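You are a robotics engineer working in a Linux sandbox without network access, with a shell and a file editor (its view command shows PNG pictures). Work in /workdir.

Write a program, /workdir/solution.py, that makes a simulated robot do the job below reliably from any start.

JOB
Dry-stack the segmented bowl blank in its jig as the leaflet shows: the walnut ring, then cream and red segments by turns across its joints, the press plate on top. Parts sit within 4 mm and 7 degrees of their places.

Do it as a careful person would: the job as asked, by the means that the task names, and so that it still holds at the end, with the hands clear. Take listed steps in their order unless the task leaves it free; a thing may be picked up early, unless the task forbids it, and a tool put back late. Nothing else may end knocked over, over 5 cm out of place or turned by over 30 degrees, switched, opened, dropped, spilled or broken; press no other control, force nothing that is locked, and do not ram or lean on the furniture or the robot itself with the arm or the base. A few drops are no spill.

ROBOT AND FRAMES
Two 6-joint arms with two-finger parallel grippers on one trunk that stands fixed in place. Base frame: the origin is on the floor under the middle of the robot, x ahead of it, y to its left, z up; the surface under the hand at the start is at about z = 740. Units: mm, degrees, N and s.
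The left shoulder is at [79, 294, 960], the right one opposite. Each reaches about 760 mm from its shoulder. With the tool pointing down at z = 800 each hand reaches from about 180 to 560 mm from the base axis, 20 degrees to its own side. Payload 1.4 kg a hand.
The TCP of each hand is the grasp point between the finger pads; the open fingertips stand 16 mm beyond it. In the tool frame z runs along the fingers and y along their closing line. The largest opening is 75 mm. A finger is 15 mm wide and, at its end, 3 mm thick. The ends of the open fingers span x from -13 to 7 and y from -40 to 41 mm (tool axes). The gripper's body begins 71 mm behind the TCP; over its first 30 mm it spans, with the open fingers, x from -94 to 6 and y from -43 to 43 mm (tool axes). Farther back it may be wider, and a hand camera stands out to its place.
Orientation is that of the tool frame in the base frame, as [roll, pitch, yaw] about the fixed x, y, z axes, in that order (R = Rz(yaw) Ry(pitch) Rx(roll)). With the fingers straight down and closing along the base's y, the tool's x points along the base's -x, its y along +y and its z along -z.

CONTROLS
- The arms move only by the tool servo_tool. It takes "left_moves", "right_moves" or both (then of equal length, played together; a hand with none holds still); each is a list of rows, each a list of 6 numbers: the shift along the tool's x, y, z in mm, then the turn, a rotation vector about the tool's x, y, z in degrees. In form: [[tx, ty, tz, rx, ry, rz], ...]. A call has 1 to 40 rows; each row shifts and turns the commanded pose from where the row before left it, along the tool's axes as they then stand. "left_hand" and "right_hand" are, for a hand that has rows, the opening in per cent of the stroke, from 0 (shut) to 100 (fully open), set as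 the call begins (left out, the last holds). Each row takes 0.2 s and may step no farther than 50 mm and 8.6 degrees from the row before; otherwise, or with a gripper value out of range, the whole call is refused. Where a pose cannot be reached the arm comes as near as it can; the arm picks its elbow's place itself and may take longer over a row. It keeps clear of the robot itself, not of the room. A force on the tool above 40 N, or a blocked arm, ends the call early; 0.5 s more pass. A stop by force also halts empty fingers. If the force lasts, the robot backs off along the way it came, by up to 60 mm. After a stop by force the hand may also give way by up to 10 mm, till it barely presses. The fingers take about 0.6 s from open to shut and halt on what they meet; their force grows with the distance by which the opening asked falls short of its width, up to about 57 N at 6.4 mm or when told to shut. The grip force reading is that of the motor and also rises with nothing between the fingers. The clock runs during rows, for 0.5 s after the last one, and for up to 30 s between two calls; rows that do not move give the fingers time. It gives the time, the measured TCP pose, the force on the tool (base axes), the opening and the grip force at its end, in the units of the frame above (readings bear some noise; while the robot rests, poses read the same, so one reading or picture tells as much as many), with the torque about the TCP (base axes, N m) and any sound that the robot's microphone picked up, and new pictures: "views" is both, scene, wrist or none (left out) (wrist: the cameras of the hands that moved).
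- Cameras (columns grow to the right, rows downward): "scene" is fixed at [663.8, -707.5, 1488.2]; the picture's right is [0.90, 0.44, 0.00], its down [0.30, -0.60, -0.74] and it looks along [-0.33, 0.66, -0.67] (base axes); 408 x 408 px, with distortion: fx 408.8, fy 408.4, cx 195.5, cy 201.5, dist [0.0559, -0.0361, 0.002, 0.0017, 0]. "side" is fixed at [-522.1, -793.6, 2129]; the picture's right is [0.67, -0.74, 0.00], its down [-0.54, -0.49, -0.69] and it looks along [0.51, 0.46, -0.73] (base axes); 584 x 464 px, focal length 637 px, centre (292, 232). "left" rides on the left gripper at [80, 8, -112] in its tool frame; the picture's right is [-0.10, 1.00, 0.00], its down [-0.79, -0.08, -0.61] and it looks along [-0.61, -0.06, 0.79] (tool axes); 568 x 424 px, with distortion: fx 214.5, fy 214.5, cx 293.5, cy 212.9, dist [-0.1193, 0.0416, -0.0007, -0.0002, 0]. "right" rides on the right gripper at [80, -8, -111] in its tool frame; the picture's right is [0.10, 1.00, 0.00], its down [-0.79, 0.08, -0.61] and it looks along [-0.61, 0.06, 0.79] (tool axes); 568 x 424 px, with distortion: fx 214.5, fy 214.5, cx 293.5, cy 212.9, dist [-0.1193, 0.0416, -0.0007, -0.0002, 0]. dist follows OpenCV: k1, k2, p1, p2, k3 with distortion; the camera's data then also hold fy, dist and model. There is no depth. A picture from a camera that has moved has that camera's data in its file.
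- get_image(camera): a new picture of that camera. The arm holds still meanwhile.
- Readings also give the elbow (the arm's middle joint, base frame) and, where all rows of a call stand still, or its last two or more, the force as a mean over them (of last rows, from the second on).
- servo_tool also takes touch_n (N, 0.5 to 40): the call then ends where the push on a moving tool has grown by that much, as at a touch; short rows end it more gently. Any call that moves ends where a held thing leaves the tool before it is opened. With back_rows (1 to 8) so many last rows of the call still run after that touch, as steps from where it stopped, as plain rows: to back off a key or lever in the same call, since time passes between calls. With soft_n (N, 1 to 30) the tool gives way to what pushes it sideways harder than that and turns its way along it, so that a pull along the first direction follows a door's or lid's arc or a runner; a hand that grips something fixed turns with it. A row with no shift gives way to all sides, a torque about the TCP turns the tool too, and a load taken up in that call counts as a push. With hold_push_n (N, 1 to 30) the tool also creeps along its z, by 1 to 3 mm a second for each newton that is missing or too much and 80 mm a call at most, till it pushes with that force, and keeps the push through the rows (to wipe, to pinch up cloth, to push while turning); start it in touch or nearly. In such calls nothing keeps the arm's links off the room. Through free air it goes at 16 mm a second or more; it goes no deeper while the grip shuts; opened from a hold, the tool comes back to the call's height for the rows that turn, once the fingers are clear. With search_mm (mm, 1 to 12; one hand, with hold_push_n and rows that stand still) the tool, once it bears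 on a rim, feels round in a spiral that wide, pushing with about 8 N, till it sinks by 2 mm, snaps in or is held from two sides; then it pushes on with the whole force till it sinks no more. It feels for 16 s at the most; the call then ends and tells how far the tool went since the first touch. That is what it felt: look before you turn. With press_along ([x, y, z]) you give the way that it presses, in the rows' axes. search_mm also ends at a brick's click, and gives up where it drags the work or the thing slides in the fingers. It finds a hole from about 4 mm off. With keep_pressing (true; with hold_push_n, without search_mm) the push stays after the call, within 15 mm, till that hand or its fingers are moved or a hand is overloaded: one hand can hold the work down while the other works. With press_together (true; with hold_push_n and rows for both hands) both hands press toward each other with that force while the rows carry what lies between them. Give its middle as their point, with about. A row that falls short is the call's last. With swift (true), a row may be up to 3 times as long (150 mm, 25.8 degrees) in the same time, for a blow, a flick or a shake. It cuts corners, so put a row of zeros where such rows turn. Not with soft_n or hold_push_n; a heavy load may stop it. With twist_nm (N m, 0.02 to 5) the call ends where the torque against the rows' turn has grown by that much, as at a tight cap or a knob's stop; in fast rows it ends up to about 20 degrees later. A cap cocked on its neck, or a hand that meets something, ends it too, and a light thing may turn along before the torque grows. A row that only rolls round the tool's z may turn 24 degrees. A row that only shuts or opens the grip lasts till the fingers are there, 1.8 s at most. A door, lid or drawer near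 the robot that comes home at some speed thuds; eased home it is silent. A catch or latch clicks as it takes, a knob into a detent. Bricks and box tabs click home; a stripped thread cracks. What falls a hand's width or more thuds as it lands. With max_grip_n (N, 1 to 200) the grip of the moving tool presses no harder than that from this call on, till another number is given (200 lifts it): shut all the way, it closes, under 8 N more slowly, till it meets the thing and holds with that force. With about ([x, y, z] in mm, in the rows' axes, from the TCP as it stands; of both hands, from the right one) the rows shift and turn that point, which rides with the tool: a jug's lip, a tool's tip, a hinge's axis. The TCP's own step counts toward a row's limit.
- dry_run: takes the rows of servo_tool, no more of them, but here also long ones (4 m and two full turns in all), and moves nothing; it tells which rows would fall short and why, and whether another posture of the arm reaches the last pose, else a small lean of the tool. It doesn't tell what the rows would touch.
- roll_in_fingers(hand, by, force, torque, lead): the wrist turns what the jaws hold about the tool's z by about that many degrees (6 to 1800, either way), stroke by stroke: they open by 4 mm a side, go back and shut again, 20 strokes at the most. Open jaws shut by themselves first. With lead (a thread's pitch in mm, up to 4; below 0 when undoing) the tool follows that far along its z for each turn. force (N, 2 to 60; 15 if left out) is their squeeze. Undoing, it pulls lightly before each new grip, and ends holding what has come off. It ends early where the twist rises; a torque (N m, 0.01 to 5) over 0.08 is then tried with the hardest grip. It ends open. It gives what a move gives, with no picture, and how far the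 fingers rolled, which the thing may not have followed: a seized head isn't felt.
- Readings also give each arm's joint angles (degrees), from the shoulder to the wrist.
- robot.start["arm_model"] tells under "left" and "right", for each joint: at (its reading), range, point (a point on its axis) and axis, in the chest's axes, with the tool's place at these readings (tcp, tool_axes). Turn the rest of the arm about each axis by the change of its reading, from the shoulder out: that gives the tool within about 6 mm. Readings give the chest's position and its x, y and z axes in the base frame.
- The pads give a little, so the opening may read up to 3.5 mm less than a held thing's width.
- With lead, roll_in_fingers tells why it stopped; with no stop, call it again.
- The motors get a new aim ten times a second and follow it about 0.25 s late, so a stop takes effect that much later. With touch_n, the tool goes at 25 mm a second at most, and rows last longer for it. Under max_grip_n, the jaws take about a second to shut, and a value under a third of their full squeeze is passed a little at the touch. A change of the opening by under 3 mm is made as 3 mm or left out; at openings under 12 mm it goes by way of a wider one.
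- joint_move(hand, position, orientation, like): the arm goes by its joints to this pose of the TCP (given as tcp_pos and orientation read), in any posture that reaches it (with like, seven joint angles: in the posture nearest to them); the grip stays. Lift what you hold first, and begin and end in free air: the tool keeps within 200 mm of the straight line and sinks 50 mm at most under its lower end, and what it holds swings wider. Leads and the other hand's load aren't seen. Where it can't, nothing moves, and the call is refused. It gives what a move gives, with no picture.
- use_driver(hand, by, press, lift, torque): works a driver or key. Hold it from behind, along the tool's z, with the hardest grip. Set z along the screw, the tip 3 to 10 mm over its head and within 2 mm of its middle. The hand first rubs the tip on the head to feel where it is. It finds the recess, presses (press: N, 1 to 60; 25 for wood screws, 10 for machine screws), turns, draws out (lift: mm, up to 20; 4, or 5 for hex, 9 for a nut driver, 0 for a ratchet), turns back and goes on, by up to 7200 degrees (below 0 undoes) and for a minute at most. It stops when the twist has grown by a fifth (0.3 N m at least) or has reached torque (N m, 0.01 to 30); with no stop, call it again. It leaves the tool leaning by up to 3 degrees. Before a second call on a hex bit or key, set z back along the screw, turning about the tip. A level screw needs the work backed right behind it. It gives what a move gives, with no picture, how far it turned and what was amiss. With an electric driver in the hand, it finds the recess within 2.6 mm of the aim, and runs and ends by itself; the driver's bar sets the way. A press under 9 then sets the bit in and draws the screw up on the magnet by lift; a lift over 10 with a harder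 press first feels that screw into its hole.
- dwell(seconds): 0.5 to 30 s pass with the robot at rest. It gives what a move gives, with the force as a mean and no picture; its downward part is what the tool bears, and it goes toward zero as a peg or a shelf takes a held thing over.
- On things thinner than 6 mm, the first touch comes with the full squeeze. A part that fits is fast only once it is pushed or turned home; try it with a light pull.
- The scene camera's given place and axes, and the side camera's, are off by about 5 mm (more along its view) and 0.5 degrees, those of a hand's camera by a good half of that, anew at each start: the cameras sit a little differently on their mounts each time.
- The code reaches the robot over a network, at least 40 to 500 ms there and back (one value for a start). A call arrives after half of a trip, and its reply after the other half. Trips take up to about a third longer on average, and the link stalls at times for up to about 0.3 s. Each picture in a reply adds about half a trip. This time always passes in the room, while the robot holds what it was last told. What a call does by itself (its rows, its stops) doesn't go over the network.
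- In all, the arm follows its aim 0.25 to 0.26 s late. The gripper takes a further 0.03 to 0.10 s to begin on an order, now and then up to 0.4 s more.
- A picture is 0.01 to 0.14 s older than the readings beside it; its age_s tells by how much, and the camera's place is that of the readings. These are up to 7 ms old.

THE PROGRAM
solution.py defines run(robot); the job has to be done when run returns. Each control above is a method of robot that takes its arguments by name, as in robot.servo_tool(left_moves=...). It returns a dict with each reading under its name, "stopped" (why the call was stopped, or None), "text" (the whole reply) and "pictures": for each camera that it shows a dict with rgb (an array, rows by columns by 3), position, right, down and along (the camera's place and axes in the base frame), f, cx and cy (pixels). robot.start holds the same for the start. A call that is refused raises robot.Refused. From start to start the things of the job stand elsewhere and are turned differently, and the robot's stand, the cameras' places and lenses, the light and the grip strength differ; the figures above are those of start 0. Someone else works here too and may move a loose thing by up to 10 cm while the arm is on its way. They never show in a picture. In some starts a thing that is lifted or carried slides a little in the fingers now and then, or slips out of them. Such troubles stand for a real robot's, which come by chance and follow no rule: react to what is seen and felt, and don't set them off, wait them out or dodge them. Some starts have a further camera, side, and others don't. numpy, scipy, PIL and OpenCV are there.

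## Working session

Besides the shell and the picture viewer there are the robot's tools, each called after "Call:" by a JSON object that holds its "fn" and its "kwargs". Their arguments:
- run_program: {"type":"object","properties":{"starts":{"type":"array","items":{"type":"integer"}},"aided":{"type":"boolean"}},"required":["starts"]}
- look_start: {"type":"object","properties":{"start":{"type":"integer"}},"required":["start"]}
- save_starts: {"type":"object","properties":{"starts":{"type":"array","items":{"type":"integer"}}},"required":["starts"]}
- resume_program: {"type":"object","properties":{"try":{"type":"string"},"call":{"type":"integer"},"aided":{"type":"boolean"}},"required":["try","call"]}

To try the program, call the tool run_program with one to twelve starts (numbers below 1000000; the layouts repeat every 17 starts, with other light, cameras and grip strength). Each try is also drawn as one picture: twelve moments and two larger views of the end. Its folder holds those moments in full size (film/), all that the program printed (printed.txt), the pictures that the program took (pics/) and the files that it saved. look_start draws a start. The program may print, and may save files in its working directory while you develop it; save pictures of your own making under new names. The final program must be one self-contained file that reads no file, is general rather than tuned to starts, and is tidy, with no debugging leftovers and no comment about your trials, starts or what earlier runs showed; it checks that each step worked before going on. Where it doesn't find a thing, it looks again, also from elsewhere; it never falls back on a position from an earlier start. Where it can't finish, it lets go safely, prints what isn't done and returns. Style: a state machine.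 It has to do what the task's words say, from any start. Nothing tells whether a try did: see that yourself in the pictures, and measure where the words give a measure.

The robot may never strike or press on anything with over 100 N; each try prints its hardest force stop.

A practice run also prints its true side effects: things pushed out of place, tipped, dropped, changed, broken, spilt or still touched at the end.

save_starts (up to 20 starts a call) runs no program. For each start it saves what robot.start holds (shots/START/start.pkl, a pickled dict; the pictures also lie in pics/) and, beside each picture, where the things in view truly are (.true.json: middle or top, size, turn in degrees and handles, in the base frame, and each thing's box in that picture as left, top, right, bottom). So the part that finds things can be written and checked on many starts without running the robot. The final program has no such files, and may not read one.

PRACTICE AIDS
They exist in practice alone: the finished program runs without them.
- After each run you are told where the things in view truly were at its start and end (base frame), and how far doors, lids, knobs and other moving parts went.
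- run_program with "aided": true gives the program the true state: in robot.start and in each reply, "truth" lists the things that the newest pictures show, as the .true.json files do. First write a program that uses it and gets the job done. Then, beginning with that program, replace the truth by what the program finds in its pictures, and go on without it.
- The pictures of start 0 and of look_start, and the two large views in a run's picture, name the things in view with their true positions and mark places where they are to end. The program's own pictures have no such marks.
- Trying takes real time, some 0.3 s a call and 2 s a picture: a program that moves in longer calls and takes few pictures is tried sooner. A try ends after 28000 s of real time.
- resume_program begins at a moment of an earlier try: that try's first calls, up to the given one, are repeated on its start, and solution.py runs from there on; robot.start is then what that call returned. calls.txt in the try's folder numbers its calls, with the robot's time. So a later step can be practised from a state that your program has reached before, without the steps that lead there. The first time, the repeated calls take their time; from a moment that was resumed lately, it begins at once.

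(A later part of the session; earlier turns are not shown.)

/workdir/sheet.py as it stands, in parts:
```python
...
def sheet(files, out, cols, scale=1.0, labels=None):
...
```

View /workdir/v/a.png

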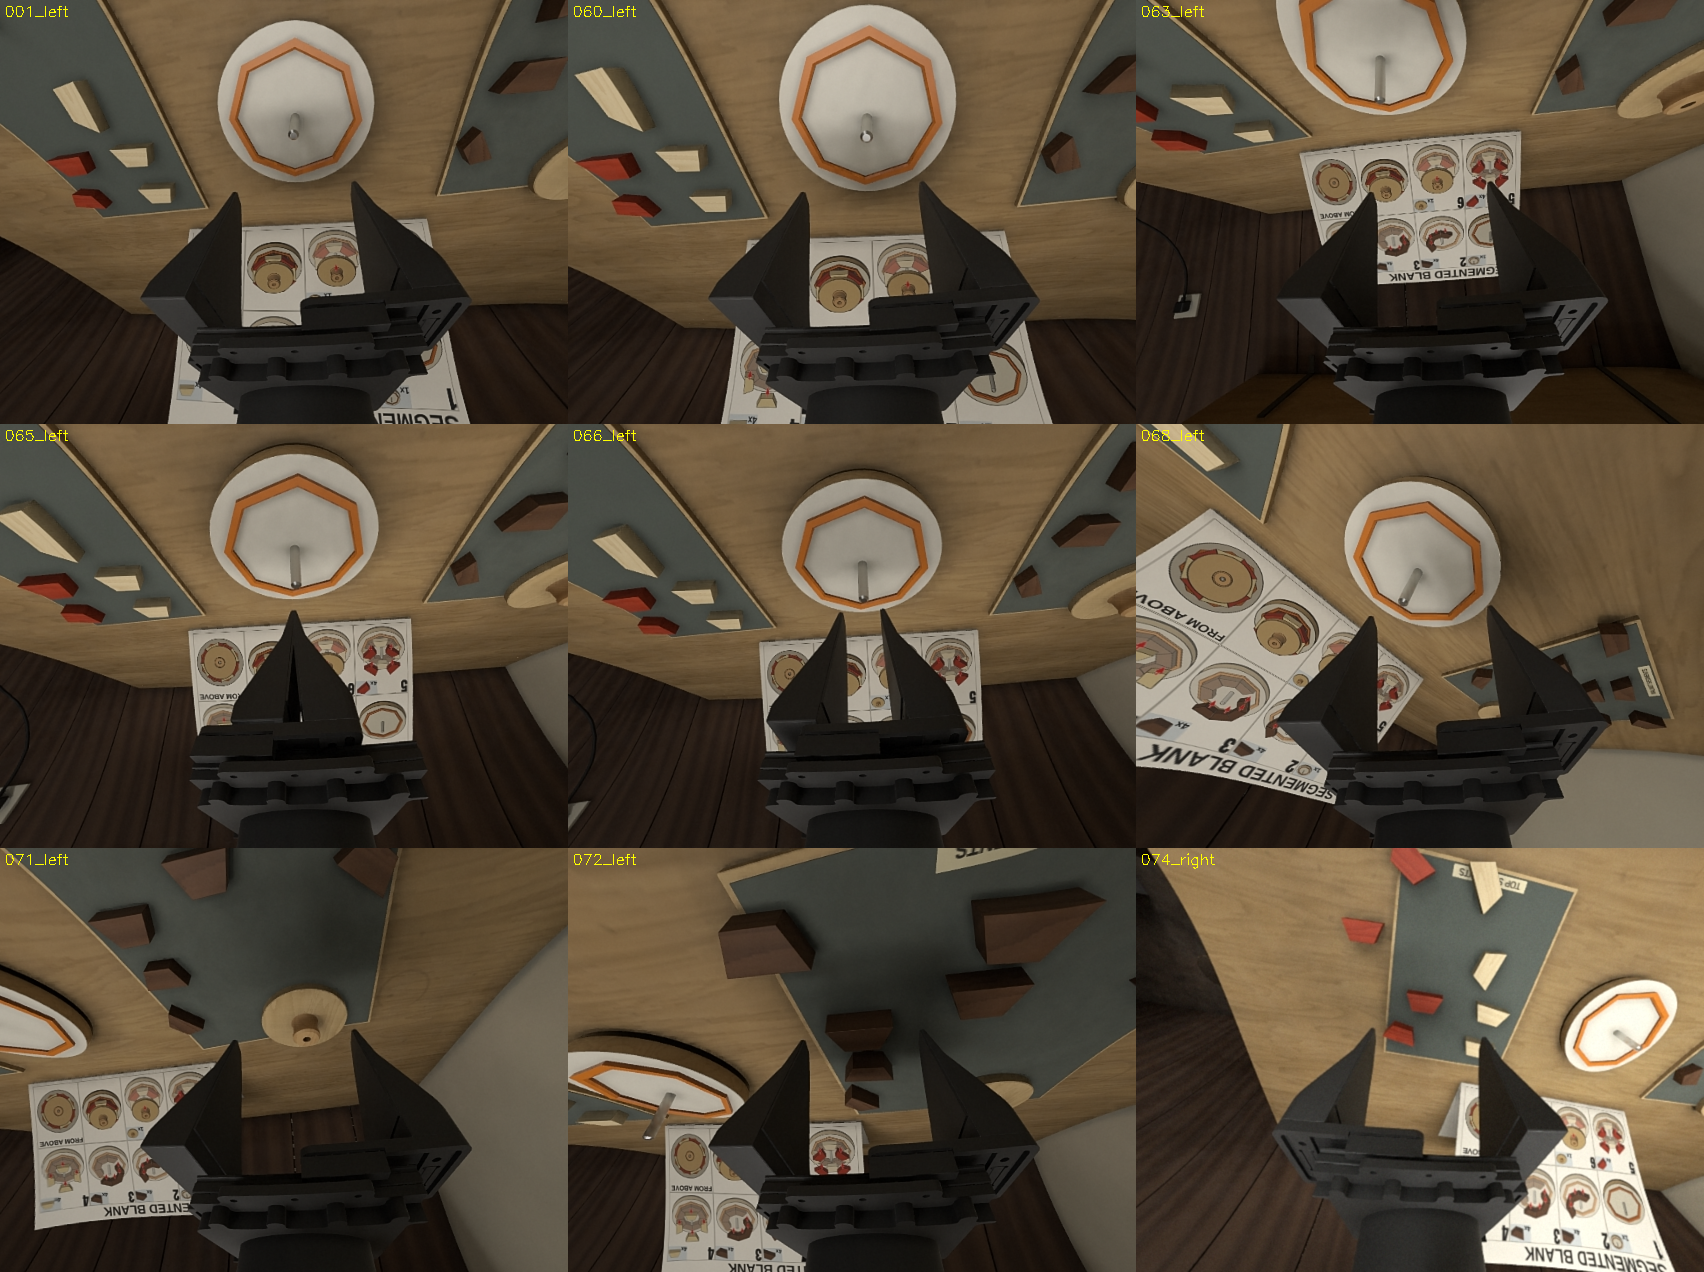

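View /workdir/v/b.png

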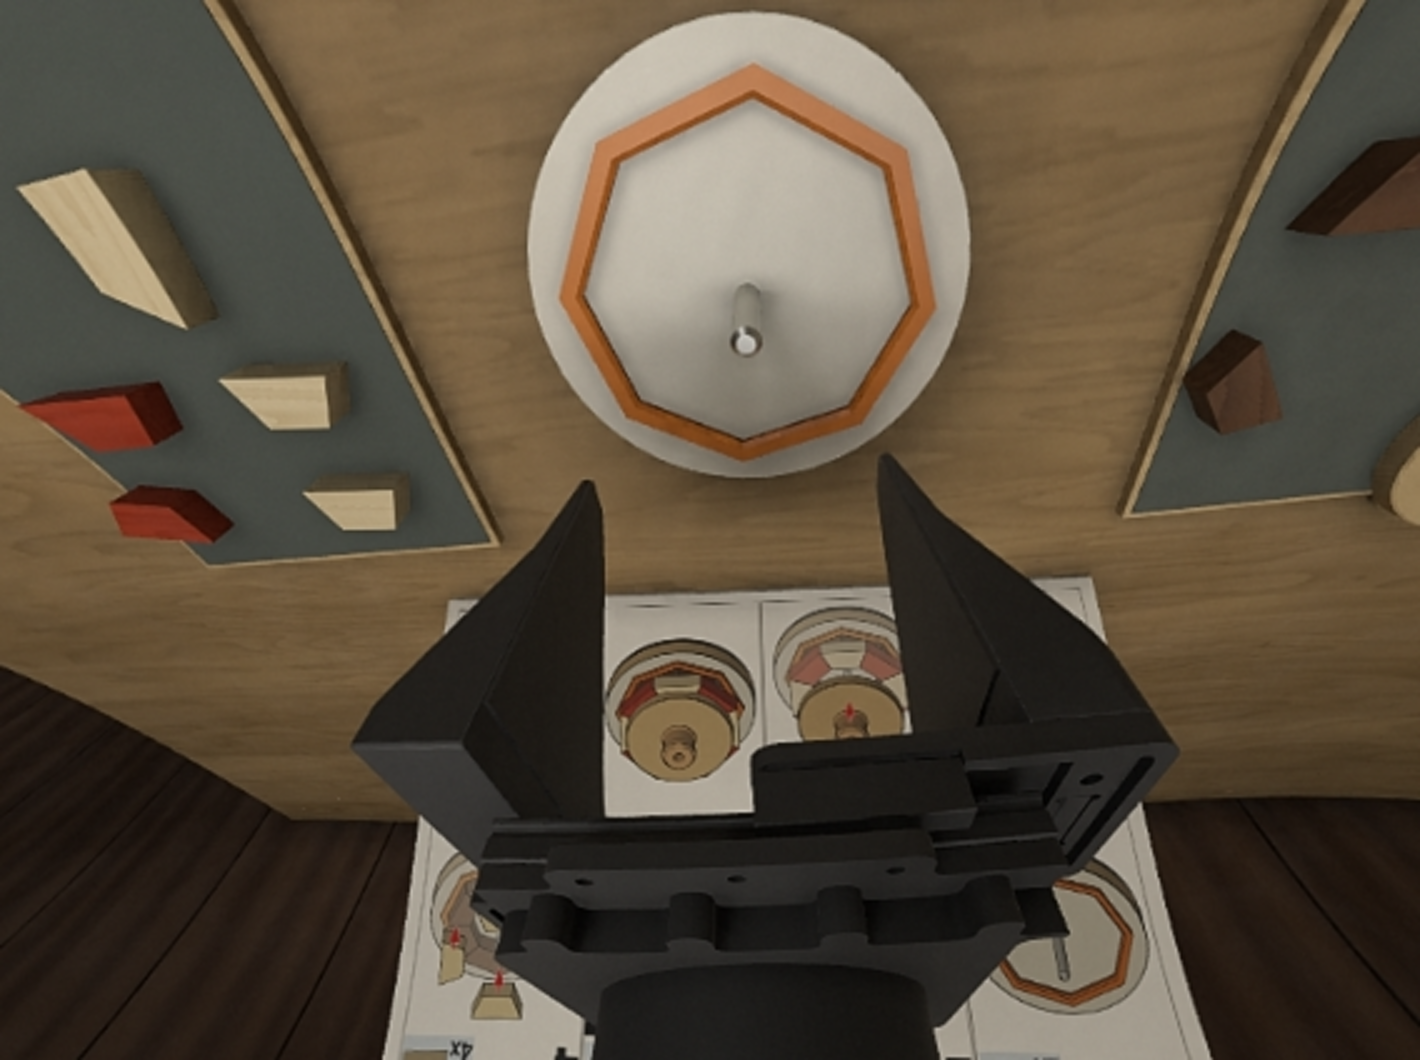

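```bash
cd /workdir; cat > kin0.py <<'E'
import numpy as np, pickle
from scipy.spatial.transform import Rotation as Ro
def rot(ax,a):
    return Ro.from_rotvec(np.asarray(ax)*np.radians(a)).as_matrix()
class Kin:
    def __init__(s,start,h):
        m=start['arm_model'][h]; k=[0,1,3,4,5,6]
        s.at=np.array(m['at'])[k]; s.pt=np.array(m['point'])[k]+[0,0,960]; ax=np.array(m['axis'])[k]; s.ax=ax/np.linalg.norm(ax,axis=1)[:,None]
        s.tcp=np.array(m['tcp'])+[0,0,960]; s.R=Ro.from_matrix(np.array(m['tool_axes']).T).as_matrix(); s.rng=np.array(m['range'])[k]
    def fk(s,q,full=False):
        R=np.eye(3);t=np.zeros(3);P=[];A=[]
        for i in range(6):
            P.append(R@s.pt[i]+t);A.append(R@s.ax[i])
            r=rot(s.ax[i],q[i]-s.at[i]); t=t+R@(s.pt[i]-r@s.pt[i]); R=R@r
        p=R@s.tcp+t
        if full: return p,R@s.R,np.array(P),np.array(A)
        return p,R@s.R
    def ik(s,p,R,q):
        q=np.array(q,float)
        for it in range(50):
            pc,Rc,P,A=s.fk(q,True)
            e=np.r_[p-pc,100*Ro.from_matrix(R@Rc.T).as_rotvec()]
            J=np.vstack([np.cross(A,pc-P).T,100*A.T])
            q+=np.degrees(np.linalg.solve(J.T@J+1e-2*np.eye(6),J.T@e))*min(1,30/np.linalg.norm(e))
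            if np.abs(e).max()<1e-4: break
        return q
def q6(r,h): return np.array(r[h+'_joint angles'])[[0,1,3,4,5,6]]
def pose(r,h):
    return np.array(r[h+'_tcp_pos'],float), Ro.from_euler('xyz',r[h+'_orientation'],degrees=True).as_matrix()
E
python3 -c "
from kin0 import *
np.set_printoptions(precision=2,suppress=True,linewidth=200)
st=pickle.load(open('shots/0/start.pkl','rb'))
L=pickle.load(open('runs/002_start0/log.pkl','rb'))
K={h:Kin(st,h) for h in('left','right')}
for h in K:
    p,R,P,A=K[h].fk([0,0,90,90,90,0],True); print(h,p,R,P,A,sep='\n')
for h,p,R,r in L:
    q=q6(r,h); pm,Rm=pose(r,h); pf,Rf=K[h].fk(q)
    qc=K[h].ik(p,R,q)
    print('fkerr',(pf-pm).round(1),'qc',qc,'q-qc',q-qc)
"
```

```text
left
[ 280.99  299.93 1043.7 ]
[[-1.  0.  0.]
 [ 0.  1. -0.]
 [-0. -0. -1.]]
[[  60.    300.    919.1 ]
 [  79.99  299.96  960.  ]
 [  79.98  299.95 1224.  ]
 [ 325.    299.93 1284.  ]
 [ 364.55  299.95 1210.05]
 [ 325.02  300.01 1174.7 ]]
[[ 0.  0. -1.]
 [ 0.  1.  0.]
 [ 0.  1.  0.]
 [ 0.  1.  0.]
 [ 1. -0.  0.]
 [-0.  0.  1.]]
right
[ 281.   -299.98 1043.71]
[[-1. -0.  0.]
 [-0.  1.  0.]
 [-0.  0. -1.]]
[[  60.   -300.    919.1 ]
 [  79.98 -299.93  960.  ]
 [  80.04 -299.99 1224.  ]
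 [ 325.   -299.9  1284.  ]
 [ 364.45 -299.99 1210.02]
 [ 324.98 -299.93 1174.7 ]]
[[ 0.  0.  1.]
 [-0.  1.  0.]
 [-0.  1.  0.]
 [-0.  1.  0.]
 [-1. -0.  0.]
 [ 0.  0. -1.]]
fkerr [0.2 0.2 0.2] qc [28.25 61.57 29.69 88.75 90.   28.26] q-qc [-0.25 -2.87  4.31 -4.25  0.1  -0.96]
fkerr [ 0.2 -0.1 -0.2] qc [28.25 61.57 29.69 88.75 90.   28.26] q-qc [-0.25 -2.77  3.91 -2.35  0.1  -0.56]
fkerr [ 0.1 -0.1 -0.2] qc [28.25 61.57 29.69 88.75 90.   28.26] q-qc [-0.25 -2.77  3.91 -2.35  0.1  -0.56]
fkerr [ 0.1 -0.2  0.1] qc [28.15 61.21 30.39 88.41 90.   28.16] q-qc [-0.15 -2.51  3.31 -2.11  0.1  -0.46]
fkerr [-0.1 -0.3 -0. ] qc [28.05 60.87 31.05 88.09 90.   28.05] q-qc [-0.05 -2.07  2.45 -1.59  0.1  -0.35]
fkerr [ 0.1 -0.1  0.5] qc [27.95 60.54 31.69 87.78 90.   27.95] q-qc [-0.05 -1.84  1.91 -1.38  0.1  -0.25]
fkerr [-0.4 -0.5 -0.1] qc [27.85 60.22 32.3  87.49 90.   27.85] q-qc [ 0.05 -1.52  1.5  -1.19  0.1  -0.15]
fkerr [-0.1 -0.2 -0.1] qc [27.74 59.91 32.89 87.2  90.   27.75] q-qc [ 0.06 -1.21  1.11 -0.9   0.1  -0.05]
fkerr [-0.3 -0.1 -0.3] qc [27.64 59.61 33.47 86.93 90.   27.65] q-qc [ 0.16 -0.91  0.63 -0.63  0.1   0.05]
fkerr [ 0.3 -0.  -0.4] qc [27.54 59.32 34.02 86.66 90.   27.54] q-qc [ 0.16 -0.62  0.98 -0.46  0.1   0.06]
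fkerr [ 0.3 -0.2  0.4] qc [27.44 59.04 34.56 86.41 90.   27.44] q-qc [ 0.26 -0.44  0.44 -0.21  0.1   0.16]
fkerr [ 0.3 -0.2  0.2] qc [27.54 59.32 34.02 86.66 90.   27.54] q-qc [ 0.16 -0.62  0.88 -0.36  0.1   0.06]
fkerr [-0.  -0.6  0.1] qc [27.64 59.61 33.47 86.93 90.   27.65] q-qc [ 0.16 -0.91  1.43 -0.63  0.1  -0.05]
fkerr [ 0.1 -0.3  0. ] qc [27.74 59.91 32.89 87.2  90.   27.75] q-qc [ 0.06 -1.11  1.31 -0.8   0.1  -0.15]
fkerr [-0.3 -0.4  0.1] qc [27.85 60.22 32.3  87.49 90.   27.85] q-qc [ 0.05 -1.42  1.4  -0.99  0.1  -0.25]
fkerr [-0.2 -0.1  0.6] qc [27.95 60.54 31.69 87.78 90.   27.95] q-qc [-0.05 -1.74  1.91 -1.18  0.1  -0.35]
fkerr [-0.4 -0.4  0. ] qc [28.05 60.87 31.05 88.09 90.   28.05] q-qc [-0.05 -1.77  1.55 -1.09  0.1  -0.35]
fkerr [ 0.  -0.2  0.3] qc [28.15 61.21 30.39 88.41 90.   28.16] q-qc [-0.15 -2.11  2.21 -1.41  0.1  -0.46]
fkerr [-0.1  0.2 -0.3] qc [28.25 61.57 29.69 88.75 90.   28.26] q-qc [-0.25 -2.37  2.91 -1.65  0.1  -0.56]
fkerr [0.1 0.1 0.1] qc [28.2  62.28 28.31 89.42 90.   28.2 ] q-qc [-0.2  -2.78  3.69 -2.12  0.1  -0.5 ]
fkerr [-0.   0.  -0.5] qc [28.14 63.06 26.79 90.16 90.   28.15] q-qc [-0.14 -2.96  4.11 -2.46  0.1  -0.45]
fkerr [ 0.1 -0.   0.3] qc [28.09 63.94 25.06 91.01 90.   28.1 ] q-qc [-0.09 -3.94  5.84 -3.21  0.1  -0.4 ]
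fkerr [-0.3 -0.2  0.3] qc [28.04 64.97 23.01 92.03 90.   28.04] q-qc [-0.04 -5.07  8.09 -4.33  0.1  -0.34]
fkerr [ 0.1 -0.4  0.2] qc [27.98 66.31 20.35 93.35 90.   27.99] q-qc [ 0.02 -6.41 10.75 -5.75  0.1  -0.29]
fkerr [-0.1 -0.2  0.1] qc [27.93 69.01 14.89 96.11 90.   27.93] q-qc [ 0.07 -9.01 16.11 -8.41  0.1  -0.23]
fkerr [-0.4 -0.3 -0.2] qc [ 27.88  73.43   5.91 100.67  90.    27.88] q-qc [  0.12 -13.33  24.99 -12.87   0.1   -0.18]
fkerr [0.1 0.1 0.1] qc [27.82 65.78 21.63 92.6  90.   27.83] q-qc [ 0.08 -5.68  9.27 -4.8   0.1  -0.13]
fkerr [0.  0.2 0.1] qc [27.88 66.01 21.09 92.91 90.   27.88] q-qc [ 0.02 -5.91  9.81 -5.11  0.1  -0.18]
fkerr [ 0.1 -0.5  0.1] qc [27.93 69.01 14.89 96.11 90.   27.93] q-qc [ 0.07 -8.91 16.01 -8.41  0.1  -0.23]
fkerr [-0.1 -0.4  0.5] qc [27.98 66.31 20.35 93.35 90.   27.99] q-qc [ 0.02 -6.31 10.65 -5.65  0.1  -0.29]
fkerr [-0.1 -0.   0.2] qc [28.04 64.97 23.01 92.03 90.   28.04] q-qc [-0.04 -5.07  8.89 -4.63  0.1  -0.34]
fkerr [ 0.4 -0.1  0.1] qc [28.09 63.94 25.06 91.01 90.   28.1 ] q-qc [-0.09 -4.14  8.44 -4.31  0.1  -0.4 ]
fkerr [-0.   0.2 -0.2] qc [28.14 63.06 26.79 90.16 90.   28.15] q-qc [-0.14 -3.26  6.81 -3.66  0.1  -0.45]
fkerr [-0.1 -0.5 -0.2] qc [28.2  62.28 28.31 89.42 90.   28.2 ] q-qc [-0.1  -2.58  6.99 -3.62  0.1  -0.5 ]
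fkerr [-0.2 -0.2 -0.1] qc [28.25 61.57 29.69 88.75 90.   28.26] q-qc [-0.15 -1.97  6.41 -3.35  0.1  -0.46]
fkerr [ 0.1 -0.4 -0.1] qc [28.25 61.4  30.25 88.36 90.   28.26] q-qc [-0.15 -1.8   5.85 -3.16  0.1  -0.46]
fkerr [ 0.  -0.2 -0.1] qc [28.25 61.25 30.78 87.98 90.   28.26] q-qc [-0.15 -1.75  6.52 -3.38  0.1  -0.46]
fkerr [ 0.1  0.1 -0.1] qc [28.25 61.1  31.3  87.61 90.   28.26] q-qc [-0.15 -1.6   6.   -3.21  0.1  -0.46]
fkerr [ 0.1 -0.  -0.2] qc [28.25 60.96 31.8  87.25 90.   28.26] q-qc [-0.15 -1.46  5.5  -2.95  0.1  -0.46]
fkerr [ 0.3 -0.3  0.1] qc [28.25 60.83 32.28 86.9  90.   28.26] q-qc [-0.15 -1.33  5.02 -2.7   0.1  -0.46]
fkerr [-0.2 -0.1  0.1] qc [28.25 60.71 32.75 86.55 90.   28.26] q-qc [-0.15 -1.31  5.25 -2.75  0.1  -0.46]
fkerr [ 0.1 -0.1  0. ] qc [28.25 60.59 33.2  86.22 90.   28.26] q-qc [-0.15 -1.19  4.8  -2.62  0.1  -0.46]
fkerr [-0.  -0.2 -0.3] qc [28.25 60.48 33.64 85.88 90.   28.26] q-qc [-0.15 -1.08  4.86 -2.68  0.1  -0.46]
fkerr [-0.2 -0.1 -0.4] qc [28.25 60.59 33.2  86.22 90.   28.26] q-qc [-0.15 -1.19  5.3  -3.02  0.1  -0.46]
fkerr [-0.1 -0.2 -0.5] qc [28.25 60.71 32.75 86.55 90.   28.26] q-qc [-0.15 -1.31  5.75 -3.35  0.1  -0.46]
fkerr [-0.2  0.1 -0.1] qc [28.25 60.83 32.28 86.9  90.   28.26] q-qc [-0.15 -1.43  6.12 -3.5   0.1  -0.46]
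fkerr [-0.1  0.1 -0.3] qc [28.25 60.96 31.8  87.25 90.   28.26] q-qc [-0.15 -1.56  6.6  -3.85  0.1  -0.36]
fkerr [-0.   0.2  0. ] qc [28.25 61.1  31.3  87.61 90.   28.26] q-qc [-0.15 -1.7   7.   -4.01  0.1  -0.36]
fkerr [ 0.1  0.1 -0.2] qc [28.25 61.25 30.78 87.98 90.   28.26] q-qc [-0.15 -1.85  7.52 -4.38  0.1  -0.36]
fkerr [-0.3 -0.1  0.2] qc [28.25 61.4  30.25 88.36 90.   28.26] q-qc [-0.15 -2.    7.05 -4.16  0.1  -0.36]
fkerr [ 0.1 -0.2 -0.1] qc [28.25 61.57 29.69 88.75 90.   28.26] q-qc [-0.15 -2.17  7.61 -4.55  0.1  -0.36]
fkerr [-0.2  0.1 -0.3] qc [   26.44   650.81 -1167.51   695.37    89.97    26.56] q-qc [   0.96 -583.21 1190.41 -607.77    0.13    1.24]
fkerr [-0.2 -0.2 -0.3] qc [23.28 68.24 38.6  91.65 82.23 22.02] q-qc [  4.12  -0.64 -15.7   -3.85   7.87   5.78]
fkerr [-0.2 -0.5 -0.4] qc [ 26.02  35.97  69.18  52.13 100.69  23.87] q-qc [  7.98 -26.17  41.82 -29.73  11.11   3.03]
fkerr [-0.2 -0.1 -0.5] qc [ 34.71  41.8   66.15  51.09 103.93  32.13] q-qc [  8.79 -22.6   40.85 -31.89  13.67   0.67]
fkerr [-0.2 -0.1 -0.1] qc [28.25 59.54 38.19 82.27 90.   28.26] q-qc [  6.85 -32.44  54.91 -41.57  12.8    5.64]
fkerr [-0.2  0.   0. ] qc [28.25 59.54 38.19 82.27 90.   28.26] q-qc [  6.85 -32.44  54.71 -40.07  11.9    5.64]
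fkerr [-0.3  0.3 -0.2] qc [25.38 46.12 62.81 71.08 90.   85.39] q-qc [  6.72 -23.92  41.09 -32.98  10.8    2.61]
fkerr [ 0.2  0.6 -0.1] qc [ 35.33  53.44  49.64  76.94  90.   -54.66] q-qc [  7.47 -24.14  44.26 -34.44  12.7    8.56]
fkerr [-0.3 -0.5 -0.2] qc [-15.66  52.59  51.19  76.23  90.   -15.65] q-qc [ -4.54 -32.29  50.41 -38.53  -5.7   -4.35]
fkerr [-0.  -0.   0.1] qc [ -0.31  35.03 101.32  43.66  90.    -0.3 ] q-qc [ -0.69 -15.53  28.28 -31.86  -1.7   -1.7 ]
fkerr [0.  0.  0.3] qc [-7.43 25.86 79.55 74.6  90.   -7.42] q-qc [ -3.77 -31.56  44.05 -34.5   -3.2   -1.68]
fkerr [0.3 0.3 0.3] qc [ 6.88 33.31 68.26 78.44 90.    6.89] q-qc [ 0.12 -1.31  1.14 -1.04 -0.3  -1.39]
fkerr [-0.1  0.2  0.1] qc [12.34 50.79 68.28 60.93 90.   12.35] q-qc [-0.14 -0.79  1.22  1.07 -0.4  -0.85]
```

```bash
cd /workdir; cat > probe_base.py <<'E'
import numpy as np, pickle
from scipy.spatial.transform import Rotation as Ro
np.set_printoptions(precision=2,suppress=True,linewidth=200)
LOG=[]
def rot(ax,a): return Ro.from_rotvec(np.asarray(ax,float)*np.radians(a)).as_matrix()
def q6(r,h): return np.array(r[h+'_joint angles'])[[0,1,3,4,5,6]]
def pose(r,h):
    return np.array(r[h+'_tcp_pos'],float), Ro.from_euler('xyz',r[h+'_orientation'],degrees=True).as_matrix()
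def down(yaw,lean=0):
    return (Ro.from_euler('z',yaw,degrees=True)*Ro.from_euler('y',lean,degrees=True)).as_matrix()@np.diag([-1.,1,-1])
class Kin:
    def __init__(s,start,h):
        m=start['arm_model'][h]; k=[0,1,3,4,5,6]
        s.at=np.array(m['at'])[k]; s.pt=np.array(m['point'])[k]+[0,0,960]; ax=np.array(m['axis'])[k]; s.ax=ax/np.linalg.norm(ax,axis=1)[:,None]
        s.tcp=np.array(m['tcp'])+[0,0,960]; s.R=Ro.from_matrix(np.array(m['tool_axes']).T).as_matrix(); s.rng=np.array(m['range'])[k]
    def fk(s,q,full=False):
        R=np.eye(3);t=np.zeros(3);P=[];A=[]
        for i in range(6):
            P.append(R@s.pt[i]+t);A.append(R@s.ax[i])
            r=rot(s.ax[i],q[i]-s.at[i]); t=t+R@(s.pt[i]-r@s.pt[i]); R=R@r
        p=R@s.tcp+t
        if full: return p,R@s.R,np.array(P),np.array(A)
        return p,R@s.R
    def ik(s,p,R,q):
        q=np.array(q,float)
        for it in range(80):
            pc,Rc,P,A=s.fk(q,True)
            e=np.r_[p-pc,100*Ro.from_matrix(R@Rc.T).as_rotvec()]
            if np.abs(e).max()<1e-4: break
            J=np.vstack([np.cross(A,pc-P).T,100*A.T])
            q+=np.degrees(np.linalg.solve(J.T@J+1e-2*np.eye(6),J.T@e))*min(1,30/np.linalg.norm(e))
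        return q
class Arm:
    def __init__(s,robot,h):
        s.robot=robot;s.h=h;s.p,s.R=pose(robot.start,h);s.K=Kin(robot.start,h);s.q=q6(robot.start,h)
    def rec(s,r,tag):
        s.q=s.K.ik(s.p,s.R,s.q)
        pm,Rm=pose(r,s.h); qm=s.K.ik(pm,Rm,q6(r,s.h)); s.qm=qm
        print(s.h[0],tag,'qc',s.q.round(1),'q-qc',(qm-s.q).round(2),'err',(pm-s.p).round(1),'F',r[s.h+'_force'],r['stopped'],r['time_s'])
        LOG.append((s.h,tag,s.q.copy(),qm,r))
    def jm(s,p,R,tag='jm'):
        r=s.robot.joint_move(hand=s.h,position=[float(x) for x in p],orientation=[float(x) for x in Ro.from_matrix(R).as_euler('xyz',degrees=True)])
        s.p,s.R=np.array(p,float),R; s.q=q6(r,s.h); s.rec(r,tag); return r
    def rows(s,p,R,step=40,n=1):
        p=np.array(p,float)
        rv=Ro.from_matrix(s.R.T@R).as_rotvec()
        n=int(max(n,np.ceil(np.linalg.norm(p-s.p)/step),np.ceil(np.degrees(np.linalg.norm(rv))/8)))
        rows=[];Rc=s.R
        for i in range(n):
            rows.append([*(Rc.T@(p-s.p)/n),*np.degrees(rv/n)])
            Rc=Rc@Ro.from_rotvec(rv/n).as_matrix()
        s.p,s.R=p,R
        return [[float(x) for x in r] for r in rows]
    def go(s,p,R,step=40,n=1,tag='go',hold=0,**kw):
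        r=s.robot.servo_tool(**{s.h+'_moves':s.rows(p,R,step,n)+[[0]*6]*hold},**kw)
        s.rec(r,tag); return r
    def goq(s,q,**kw):
        return s.go(*s.K.fk(q),**kw)
E
cat probe_base.py - > solution.py <<'E'
def run(robot):
    L=Arm(robot,'left');Rt=Arm(robot,'right')
    L.go(L.p,L.R,tag='zero')
    for A,p in ((L,[400,120,870]),(Rt,[400,-250,850])):
        r=A.jm(p,down(0,-5)); print(r['text'])
        A.go(A.p,A.R,tag='zero')
        q0=A.q.copy()
        for k in list(range(1,13))+list(range(11,-13,-1))+list(range(-11,1)):
            A.goq(q0+0.25*k*np.array([1,1,-1,1,1,1]),tag='h%d'%k)
        for k in (3,0,-3,0,5,0,-5,0):
            A.goq(q0+k*np.array([1,1,-1,1,1,1]),tag='b%d'%k,n=3)
        for k in (3,0,-3,0,5,0,-5,0):
            A.goq(q0+k*np.array([1,1,-1,1,1,1]),tag='s%d'%k,n=12)
        A.jm(p,down(0,-5))
    pickle.dump(LOG,open('log.pkl','wb'))
E
```

```text
(no output)
```

Call:
{"fn": "run_program", "kwargs": {"starts": [1]}}

```text
start 1: the program ran to its end; ended at 147 s after 135 calls; force stops 0; side effects: none; picture: runs/003_start1/film.png
truly, at the start (base frame, mm): ring jig middle [401.0, 99.0, 779.0], turned 15.0 degrees; walnut segment middle [210.0, 308.0, 752.0], turned -108.0 degrees; walnut segment middle [266.0, 390.0, 758.0], turned -78.0 degrees; walnut segment middle [278.0, 513.0, 758.0], turned -176.0 degrees; walnut segment middle [341.0, 298.0, 758.0], turned -93.0 degrees; walnut segment middle [339.0, 388.0, 758.0], turned -86.0 degrees; walnut segment middle [373.0, 481.0, 758.0], turned 91.0 degrees; walnut segment middle [396.0, 327.0, 758.0], turned -67.0 degrees; walnut segment middle [459.0, 338.0, 758.0], turned -44.0 degrees; maple segment middle [295.0, -139.0, 758.0], turned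 96.0 degrees; padauk segment middle [256.0, -215.0, 758.0], turned 27.0 degrees; maple segment middle [359.0, -106.0, 758.0], turned -84.0 degrees; padauk segment middle [354.0, -182.0, 758.0], turned 127.0 degrees; maple segment middle [423.0, -106.0, 758.0], turned -96.0 degrees; padauk segment middle [428.0, -182.0, 758.0], turned 36.0 degrees; maple segment middle [500.0, -68.0, 758.0], turned -92.0 degrees
truly, at the end (base frame, mm): ring jig middle [401.0, 99.0, 779.0], turned 15.0 degrees; walnut segment middle [210.0, 308.0, 752.0], turned -108.0 degrees; walnut segment middle [266.0, 390.0, 758.0], turned -78.0 degrees; walnut segment middle [278.0, 513.0, 758.0], turned -176.0 degrees; walnut segment middle [341.0, 298.0, 758.0], turned -93.0 degrees; walnut segment middle [339.0, 388.0, 758.0], turned -86.0 degrees; walnut segment middle [373.0, 481.0, 758.0], turned 91.0 degrees; walnut segment middle [396.0, 327.0, 758.0], turned -67.0 degrees; walnut segment middle [459.0, 338.0, 758.0], turned -44.0 degrees; maple segment middle [295.0, -139.0, 758.0], turned 96.0 degrees; padauk segment middle [256.0, -215.0, 758.0], turned 27.0 degrees; maple segment middle [359.0, -106.0, 758.0], turned -84.0 degrees; padauk segment middle [354.0, -182.0, 758.0], turned 127.0 degrees; maple segment middle [423.0, -106.0, 758.0], turned -96.0 degrees; padauk segment middle [428.0, -182.0, 758.0], turned 36.0 degrees; maple segment middle [500.0, -68.0, 758.0], turned -92.0 degrees
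  26.2 101.9  47.   90.7   7.7] q-qc [-0.31 -1.16  1.04 -0.85 -0.54 -0.61] err [-0.4 -0.8  2.5] F [-7.0, -1.4, 0.4] None 112.5
r b3 qc [10.7 29.2 98.9 50.  93.7 10.7] q-qc [-0.42 -0.96  0.73 -0.68 -0.84 -0.89] err [ 0.4 -0.7  2.5] F [-6.3, -2.0, -0.1] None 113.7
r b0 qc [  7.7  26.2 101.9  47.   90.7   7.7] q-qc [ 0.33  1.65 -0.6   0.89  0.8   0.95] err [-3.3 -0.1 -6.8] F [6.7, 1.8, -1.0] None 114.8
r b-3 qc [  4.7  23.2 104.9  44.   87.7   4.7] q-qc [ 0.5   1.6  -1.1   1.09  0.83  0.79] err [-1.   1.1 -4.7] F [7.2, 1.4, -1.1] None 116.0
r b0 qc [  7.7  26.2 101.9  47.   90.7   7.7] q-qc [-0.32 -1.17  0.56 -0.58 -0.65 -0.93] err [ 1.3 -0.6  4.4] F [-6.9, -2.1, -0.7] None 117.2
r b5 qc [12.7 31.2 96.9 52.  95.7 12.7] q-qc [-0.14 -1.19  0.85 -0.94 -0.82 -0.88] err [0.9 1.1 3.2] F [-5.9, -2.0, -0.7] None 118.3
r b0 qc [  7.7  26.2 101.9  47.   90.7   7.7] q-qc [ 0.35  1.18 -0.65  0.93  0.97  0.97] err [-2.2 -0.3 -4. ] F [6.2, 1.5, -0.6] None 119.5
r b-5 qc [  2.7  21.2 106.9  42.   85.7   2.7] q-qc [ 0.31  1.3  -0.94  1.19  0.89  0.51] err [-1.7 -0.4 -3.7] F [7.0, 1.6, -0.6] None 120.7
r b0 qc [  7.7  26.2 101.9  47.   90.7   7.7] q-qc [-0.31 -1.31  1.11 -1.1  -0.75 -1.12] err [ 0.4 -0.5  3. ] F [-5.9, -1.7, 0.3] None 121.9
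r s3 qc [10.7 29.2 98.9 50.  93.7 10.7] q-qc [-0.27 -1.24  0.91 -0.6  -0.42 -0.64] err [-0.4 -1.   3.5] F [-6.5, -3.3, 0.0] None 125.0
r s0 qc [  7.7  26.2 101.9  47.   90.7   7.7] q-qc [ 0.53  1.44 -0.83  0.9   0.65  0.74] err [-1.8  1.6 -4.8] F [6.3, 2.3, -1.4] None 128.0
r s-3 qc [  4.7  23.2 104.9  44.   87.7   4.7] q-qc [ 0.39  1.58 -0.87  0.87  0.72  0.69] err [-1.4  0.7 -5.5] F [7.1, 1.2, -1.0] None 131.0
r s0 qc [  7.7  26.2 101.9  47.   90.7   7.7] q-qc [-0.53 -1.29  1.29 -0.89 -0.66 -0.74] err [-1.4 -2.   2.3] F [-6.3, -1.4, -0.1] None 133.9
r s5 qc [12.7 31.2 96.9 52.  95.7 12.7] q-qc [-0.3  -0.88  0.72 -0.62 -0.6  -0.43] err [ 0.1 -0.4  2.1] F [-6.6, -2.3, -0.2] None 136.9
r s0 qc [  7.7  26.2 101.9  47.   90.7   7.7] q-qc [ 0.4   1.88 -1.06  0.88  0.61  0.52] err [-1.1  0.9 -6.5] F [7.6, 1.7, -0.6] None 139.8
r s-5 qc [  2.7  21.2 106.9  42.   85.7   2.7] q-qc [ 0.27  1.34 -0.51  0.5   0.61  0.57] err [-1.5  0.2 -5.6] F [6.4, 0.8, -0.5] None 142.8
r s0 qc [  7.7  26.2 101.9  47.   90.7   7.7] q-qc [-0.38 -1.09  0.71 -0.59 -0.55 -0.78] err [ 0.4 -1.2  3.4] F [-6.7, -2.1, -0.2] None 145.8
r jm qc [  7.7  26.2 101.9  47.   90.7   7.7] q-qc [-0.34 -1.13  0.74 -0.56 -0.33 -0.55] err [ 0.2 -1.5  3.5] F [-4.3, -1.4, -0.1] None 146.5
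```

```bash
cd /workdir; cat > plot.py <<'E'
import cv2, numpy as np
COL=[(255,0,0),(0,140,0),(0,0,255),(200,0,200),(0,150,200),(120,120,0),(0,0,0)]
def plot(series,w=420,h=300,title='',line=True):
    im=np.full((h,w,3),255,np.uint8)
    X=np.concatenate([np.asarray(s[0],float) for s in series]);Y=np.concatenate([np.asarray(s[1],float) for s in series])
    x0,x1,y0,y1=X.min(),X.max()+1e-9,Y.min(),Y.max()+1e-9
    f=lambda x,y:(int(30+(x-x0)/(x1-x0)*(w-40)),int(h-25-(y-y0)/(y1-y0)*(h-45)))
    if y0<0<y1: cv2.line(im,f(x0,0),f(x1,0),(200,200,200))
    if x0<0<x1: cv2.line(im,f(0,y0),f(0,y1),(200,200,200))
    for k,s in enumerate(series):
        P=[f(x,y) for x,y in zip(s[0],s[1])]
        for i,p in enumerate(P):
            cv2.circle(im,p,2,COL[k%7],-1)
            if line and i: cv2.line(im,P[i-1],p,COL[k%7],1,cv2.LINE_AA)
    cv2.putText(im,f'{title} x[{x0:.2f},{x1:.2f}] y[{y0:.2f},{y1:.2f}]',(5,14),cv2.FONT_HERSHEY_SIMPLEX,0.45,(0,0,0),1)
    return im
E
head -30 runs/003_start1/printed.txt | cut -c1-200 | grep -v '^\(left\|right\|chest\)_\?'; python3 -c "
from plot import *; from sheet import *; import pickle
L=pickle.load(open('runs/003_start1/log.pkl','rb'))
ims=[]
for j in range(6):
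    S=[]
    for h in('left','right'):
        D=[l for l in L if l[0]==h and l[1][0]=='h']
        qc=np.array([l[2][j] for l in D]); qm=np.array([l[3][j] for l in D])
        S.append((qc-qc[-1],qm-qc[-1]))
    ims.append(plot(S,title='j%d'%j))
sheet(ims,'v/a.png',3)
"
```

```text
l zero qc [12.2  8.1 92.3 79.5 90.1 12. ] q-qc [-0.04  0.01 -0.01  0.   -0.   -0.04] err [0.1 0.2 0. ] F [0.3, 0.1, 0.0] None 0.8
l jm qc [26.  32.7 87.  55.9 92.2 25.9] q-qc [ 0.14 -0.16  1.16  1.75 -0.95 -1.38] err [-13.8   3.7  -2.3] F [-4.2, 2.2, -1.6] None 1.8
time_s: 1.8
l zero qc [26.  32.7 87.  55.9 92.2 25.9] q-qc [ 0.15 -0.22  0.9   0.61 -0.54 -0.31] err [-7.6  1.1 -1.7] F [-3.8, 1.4, -1.0] None 2.6
l h1 qc [26.2 32.9 86.7 56.1 92.4 26.2] q-qc [-0.01 -0.44  0.5   0.44 -0.76 -0.59] err [-4.5  0.3  1.2] F [-5.1, 2.8, -0.9] None 3.3
l h2 qc [26.5 33.2 86.5 56.4 92.7 26.4] q-qc [-0.13 -0.67  0.71  0.18 -0.63 -0.6 ] err [-3.6  1.2  1.8] F [-3.9, 1.2, -0.3] None 4.2
l h3 qc [26.7 33.4 86.2 56.6 92.9 26.7] q-qc [-0.26 -0.85  0.72 -0.11 -0.64 -0.55] err [-1.8  1.2  2.8] F [-6.7, 4.6, -0.8] None 5.0
l h4 qc [27.  33.7 86.  56.9 93.2 26.9] q-qc [-0.47 -1.    0.81 -0.25 -0.78 -0.45] err [-1.1  1.9  3.3] F [-5.9, 4.7, 0.4] None 5.9
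l h5 qc [27.2 33.9 85.7 57.1 93.4 27.2] q-qc [-0.5  -1.21  0.89 -0.5  -0.62 -0.68] err [0.1 2.2 4.2] F [-4.8, 3.4, -0.4] None 6.7
l h6 qc [27.5 34.2 85.5 57.4 93.7 27.4] q-qc [-0.28 -1.09  0.85 -0.5  -0.45 -0.55] err [-0.4  1.2  3.6] F [-5.4, 3.7, -0.8] None 7.5
l h7 qc [27.7 34.4 85.2 57.6 93.9 27.7] q-qc [-0.51 -1.28  0.99 -0.64 -0.59 -0.47] err [0.3 2.1 4.2] F [-5.7, 3.9, -0.1] None 8.3
l h8 qc [28.  34.7 85.  57.9 94.2 27.9] q-qc [-0.42 -1.1   0.84 -0.63 -0.51 -0.48] err [0.6 1.6 3.7] F [-6.9, 4.8, -1.6] None 9.1
```

View /workdir/v/a.png

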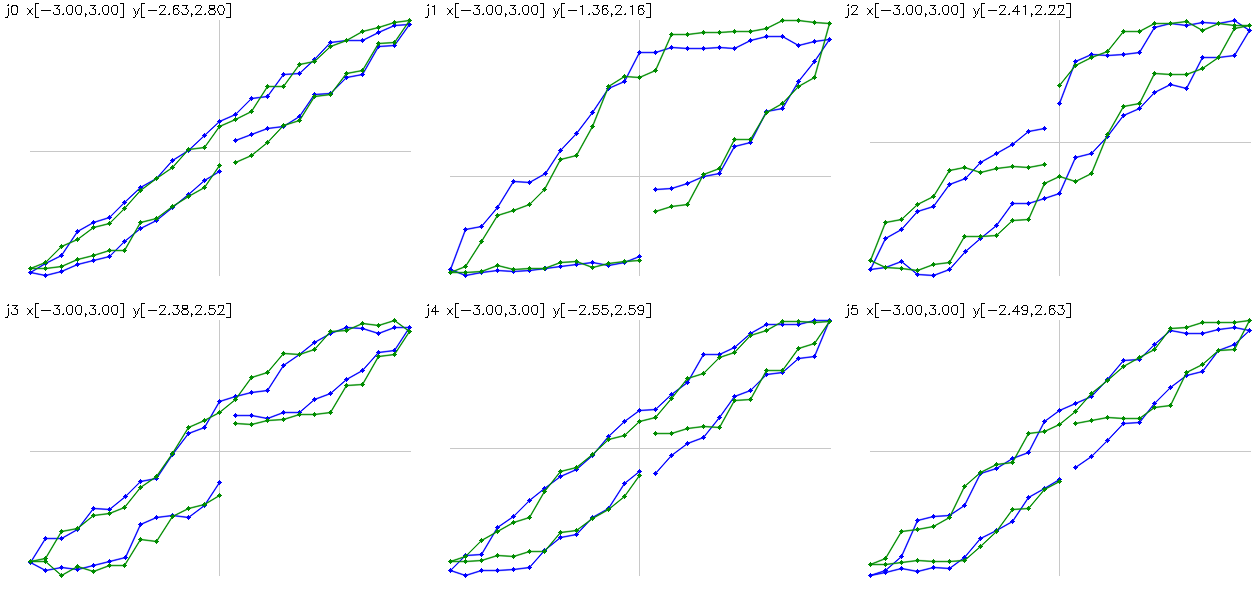

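```bash
cd /workdir; cat >> probe_base.py <<'E'
FLIP=np.diag([-1.,1,-1])
def aik(h,p,R):
    sg=1 if h=='left' else -1
    C=np.asarray(p,float)+R@[-44,0,-166.3]-[60,300*sg,960]
    a=np.arctan2(C[1],C[0])
    M=rot([0,0,1],-np.degrees(a))@R@FLIP
    pit,rol,yaw=Ro.from_matrix(M).as_euler('YXZ')
    r=np.hypot(C[0],C[1])+74*np.sin(pit)-20; z=C[2]+74*np.cos(pit)
    l1,l2=264,np.hypot(245,60); d=np.hypot(r,z)
    if d>l1+l2-1: return None
    bend=np.arccos((d*d-l1*l1-l2*l2)/(2*l1*l2))
    q1=np.arctan2(r,z)-np.arctan2(l2*np.sin(bend),l1+l2*np.cos(bend))
    q2=bend+np.arctan2(60,245)
    return np.degrees([-sg*a,q1,q2,pit+np.pi-q1-q2,np.pi/2+sg*rol,sg*yaw])
def okq(q): return q is not None and q[2]>35 and abs(q[3])<84 and abs(q[5])<114 and 10<q[4]<170
def goj(A,q,**kw):
    q0=A.q.copy(); n=int(max(1,np.ceil(np.abs(q-q0).max()/4))); rows=[]
    for i in range(1,n+1): rows+=A.rows(*A.K.fk(q0+(q-q0)*i/n))
    while len(rows)>36:
        A.robot.servo_tool(**{A.h+'_moves':rows[:36]}); rows=rows[36:]
    r=A.robot.servo_tool(**{A.h+'_moves':rows+[[0]*6]*3},**kw); A.q=q; A.rec(r,'goj'); return r
E
cat probe_base.py - > solution.py <<'E'
def run(robot):
    rng=np.random.default_rng(int(abs(robot.start['left_tcp_pos'][1])*10))
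    L=Arm(robot,'left');Rt=Arm(robot,'right')
    J=np.array([t for t in robot.start['truth'] if t['name']=='ring jig'][0]['centre'])
    Rt.jm([280,-350,980],down(0))
    for A,N in ((L,26),(Rt,18)):
        n=0
        for tr in range(5000):
            az=np.degrees(np.arctan2(J[1]-(300 if A is L else -300),J[0]-60))
            R=down(az+rng.uniform(-112,112),rng.uniform(-30,10))
            p=J*[1,1,0]+[*rng.uniform(-50,50,2),rng.uniform(865,900)]
            q=aik(A.h,p,R)
            if not okq(q): continue
            c=R.T@(J-[0,0,20]-p)-[80,0,-112]; 
            if not -0.75<np.arctan2(c@[-.79,0,-.61],c@[-.61,0,.79])<-0.3: continue
            if min(A.K.fk(A.q+(q-A.q)*t)[0][2] for t in np.linspace(0,1,10))<860: continue
            goj(A,q,views='wrist',**{A.h+'_hand':[100,100,50,0][n%4]}); n+=1
            if n>=N: break
        goj(A,aik(A.h,[280,350 if A is L else -350,980],down(0)))
    pickle.dump(LOG,open('log.pkl','wb'))
    print('\n'*3+' '*3000)
E
```

```text
(no output)
```

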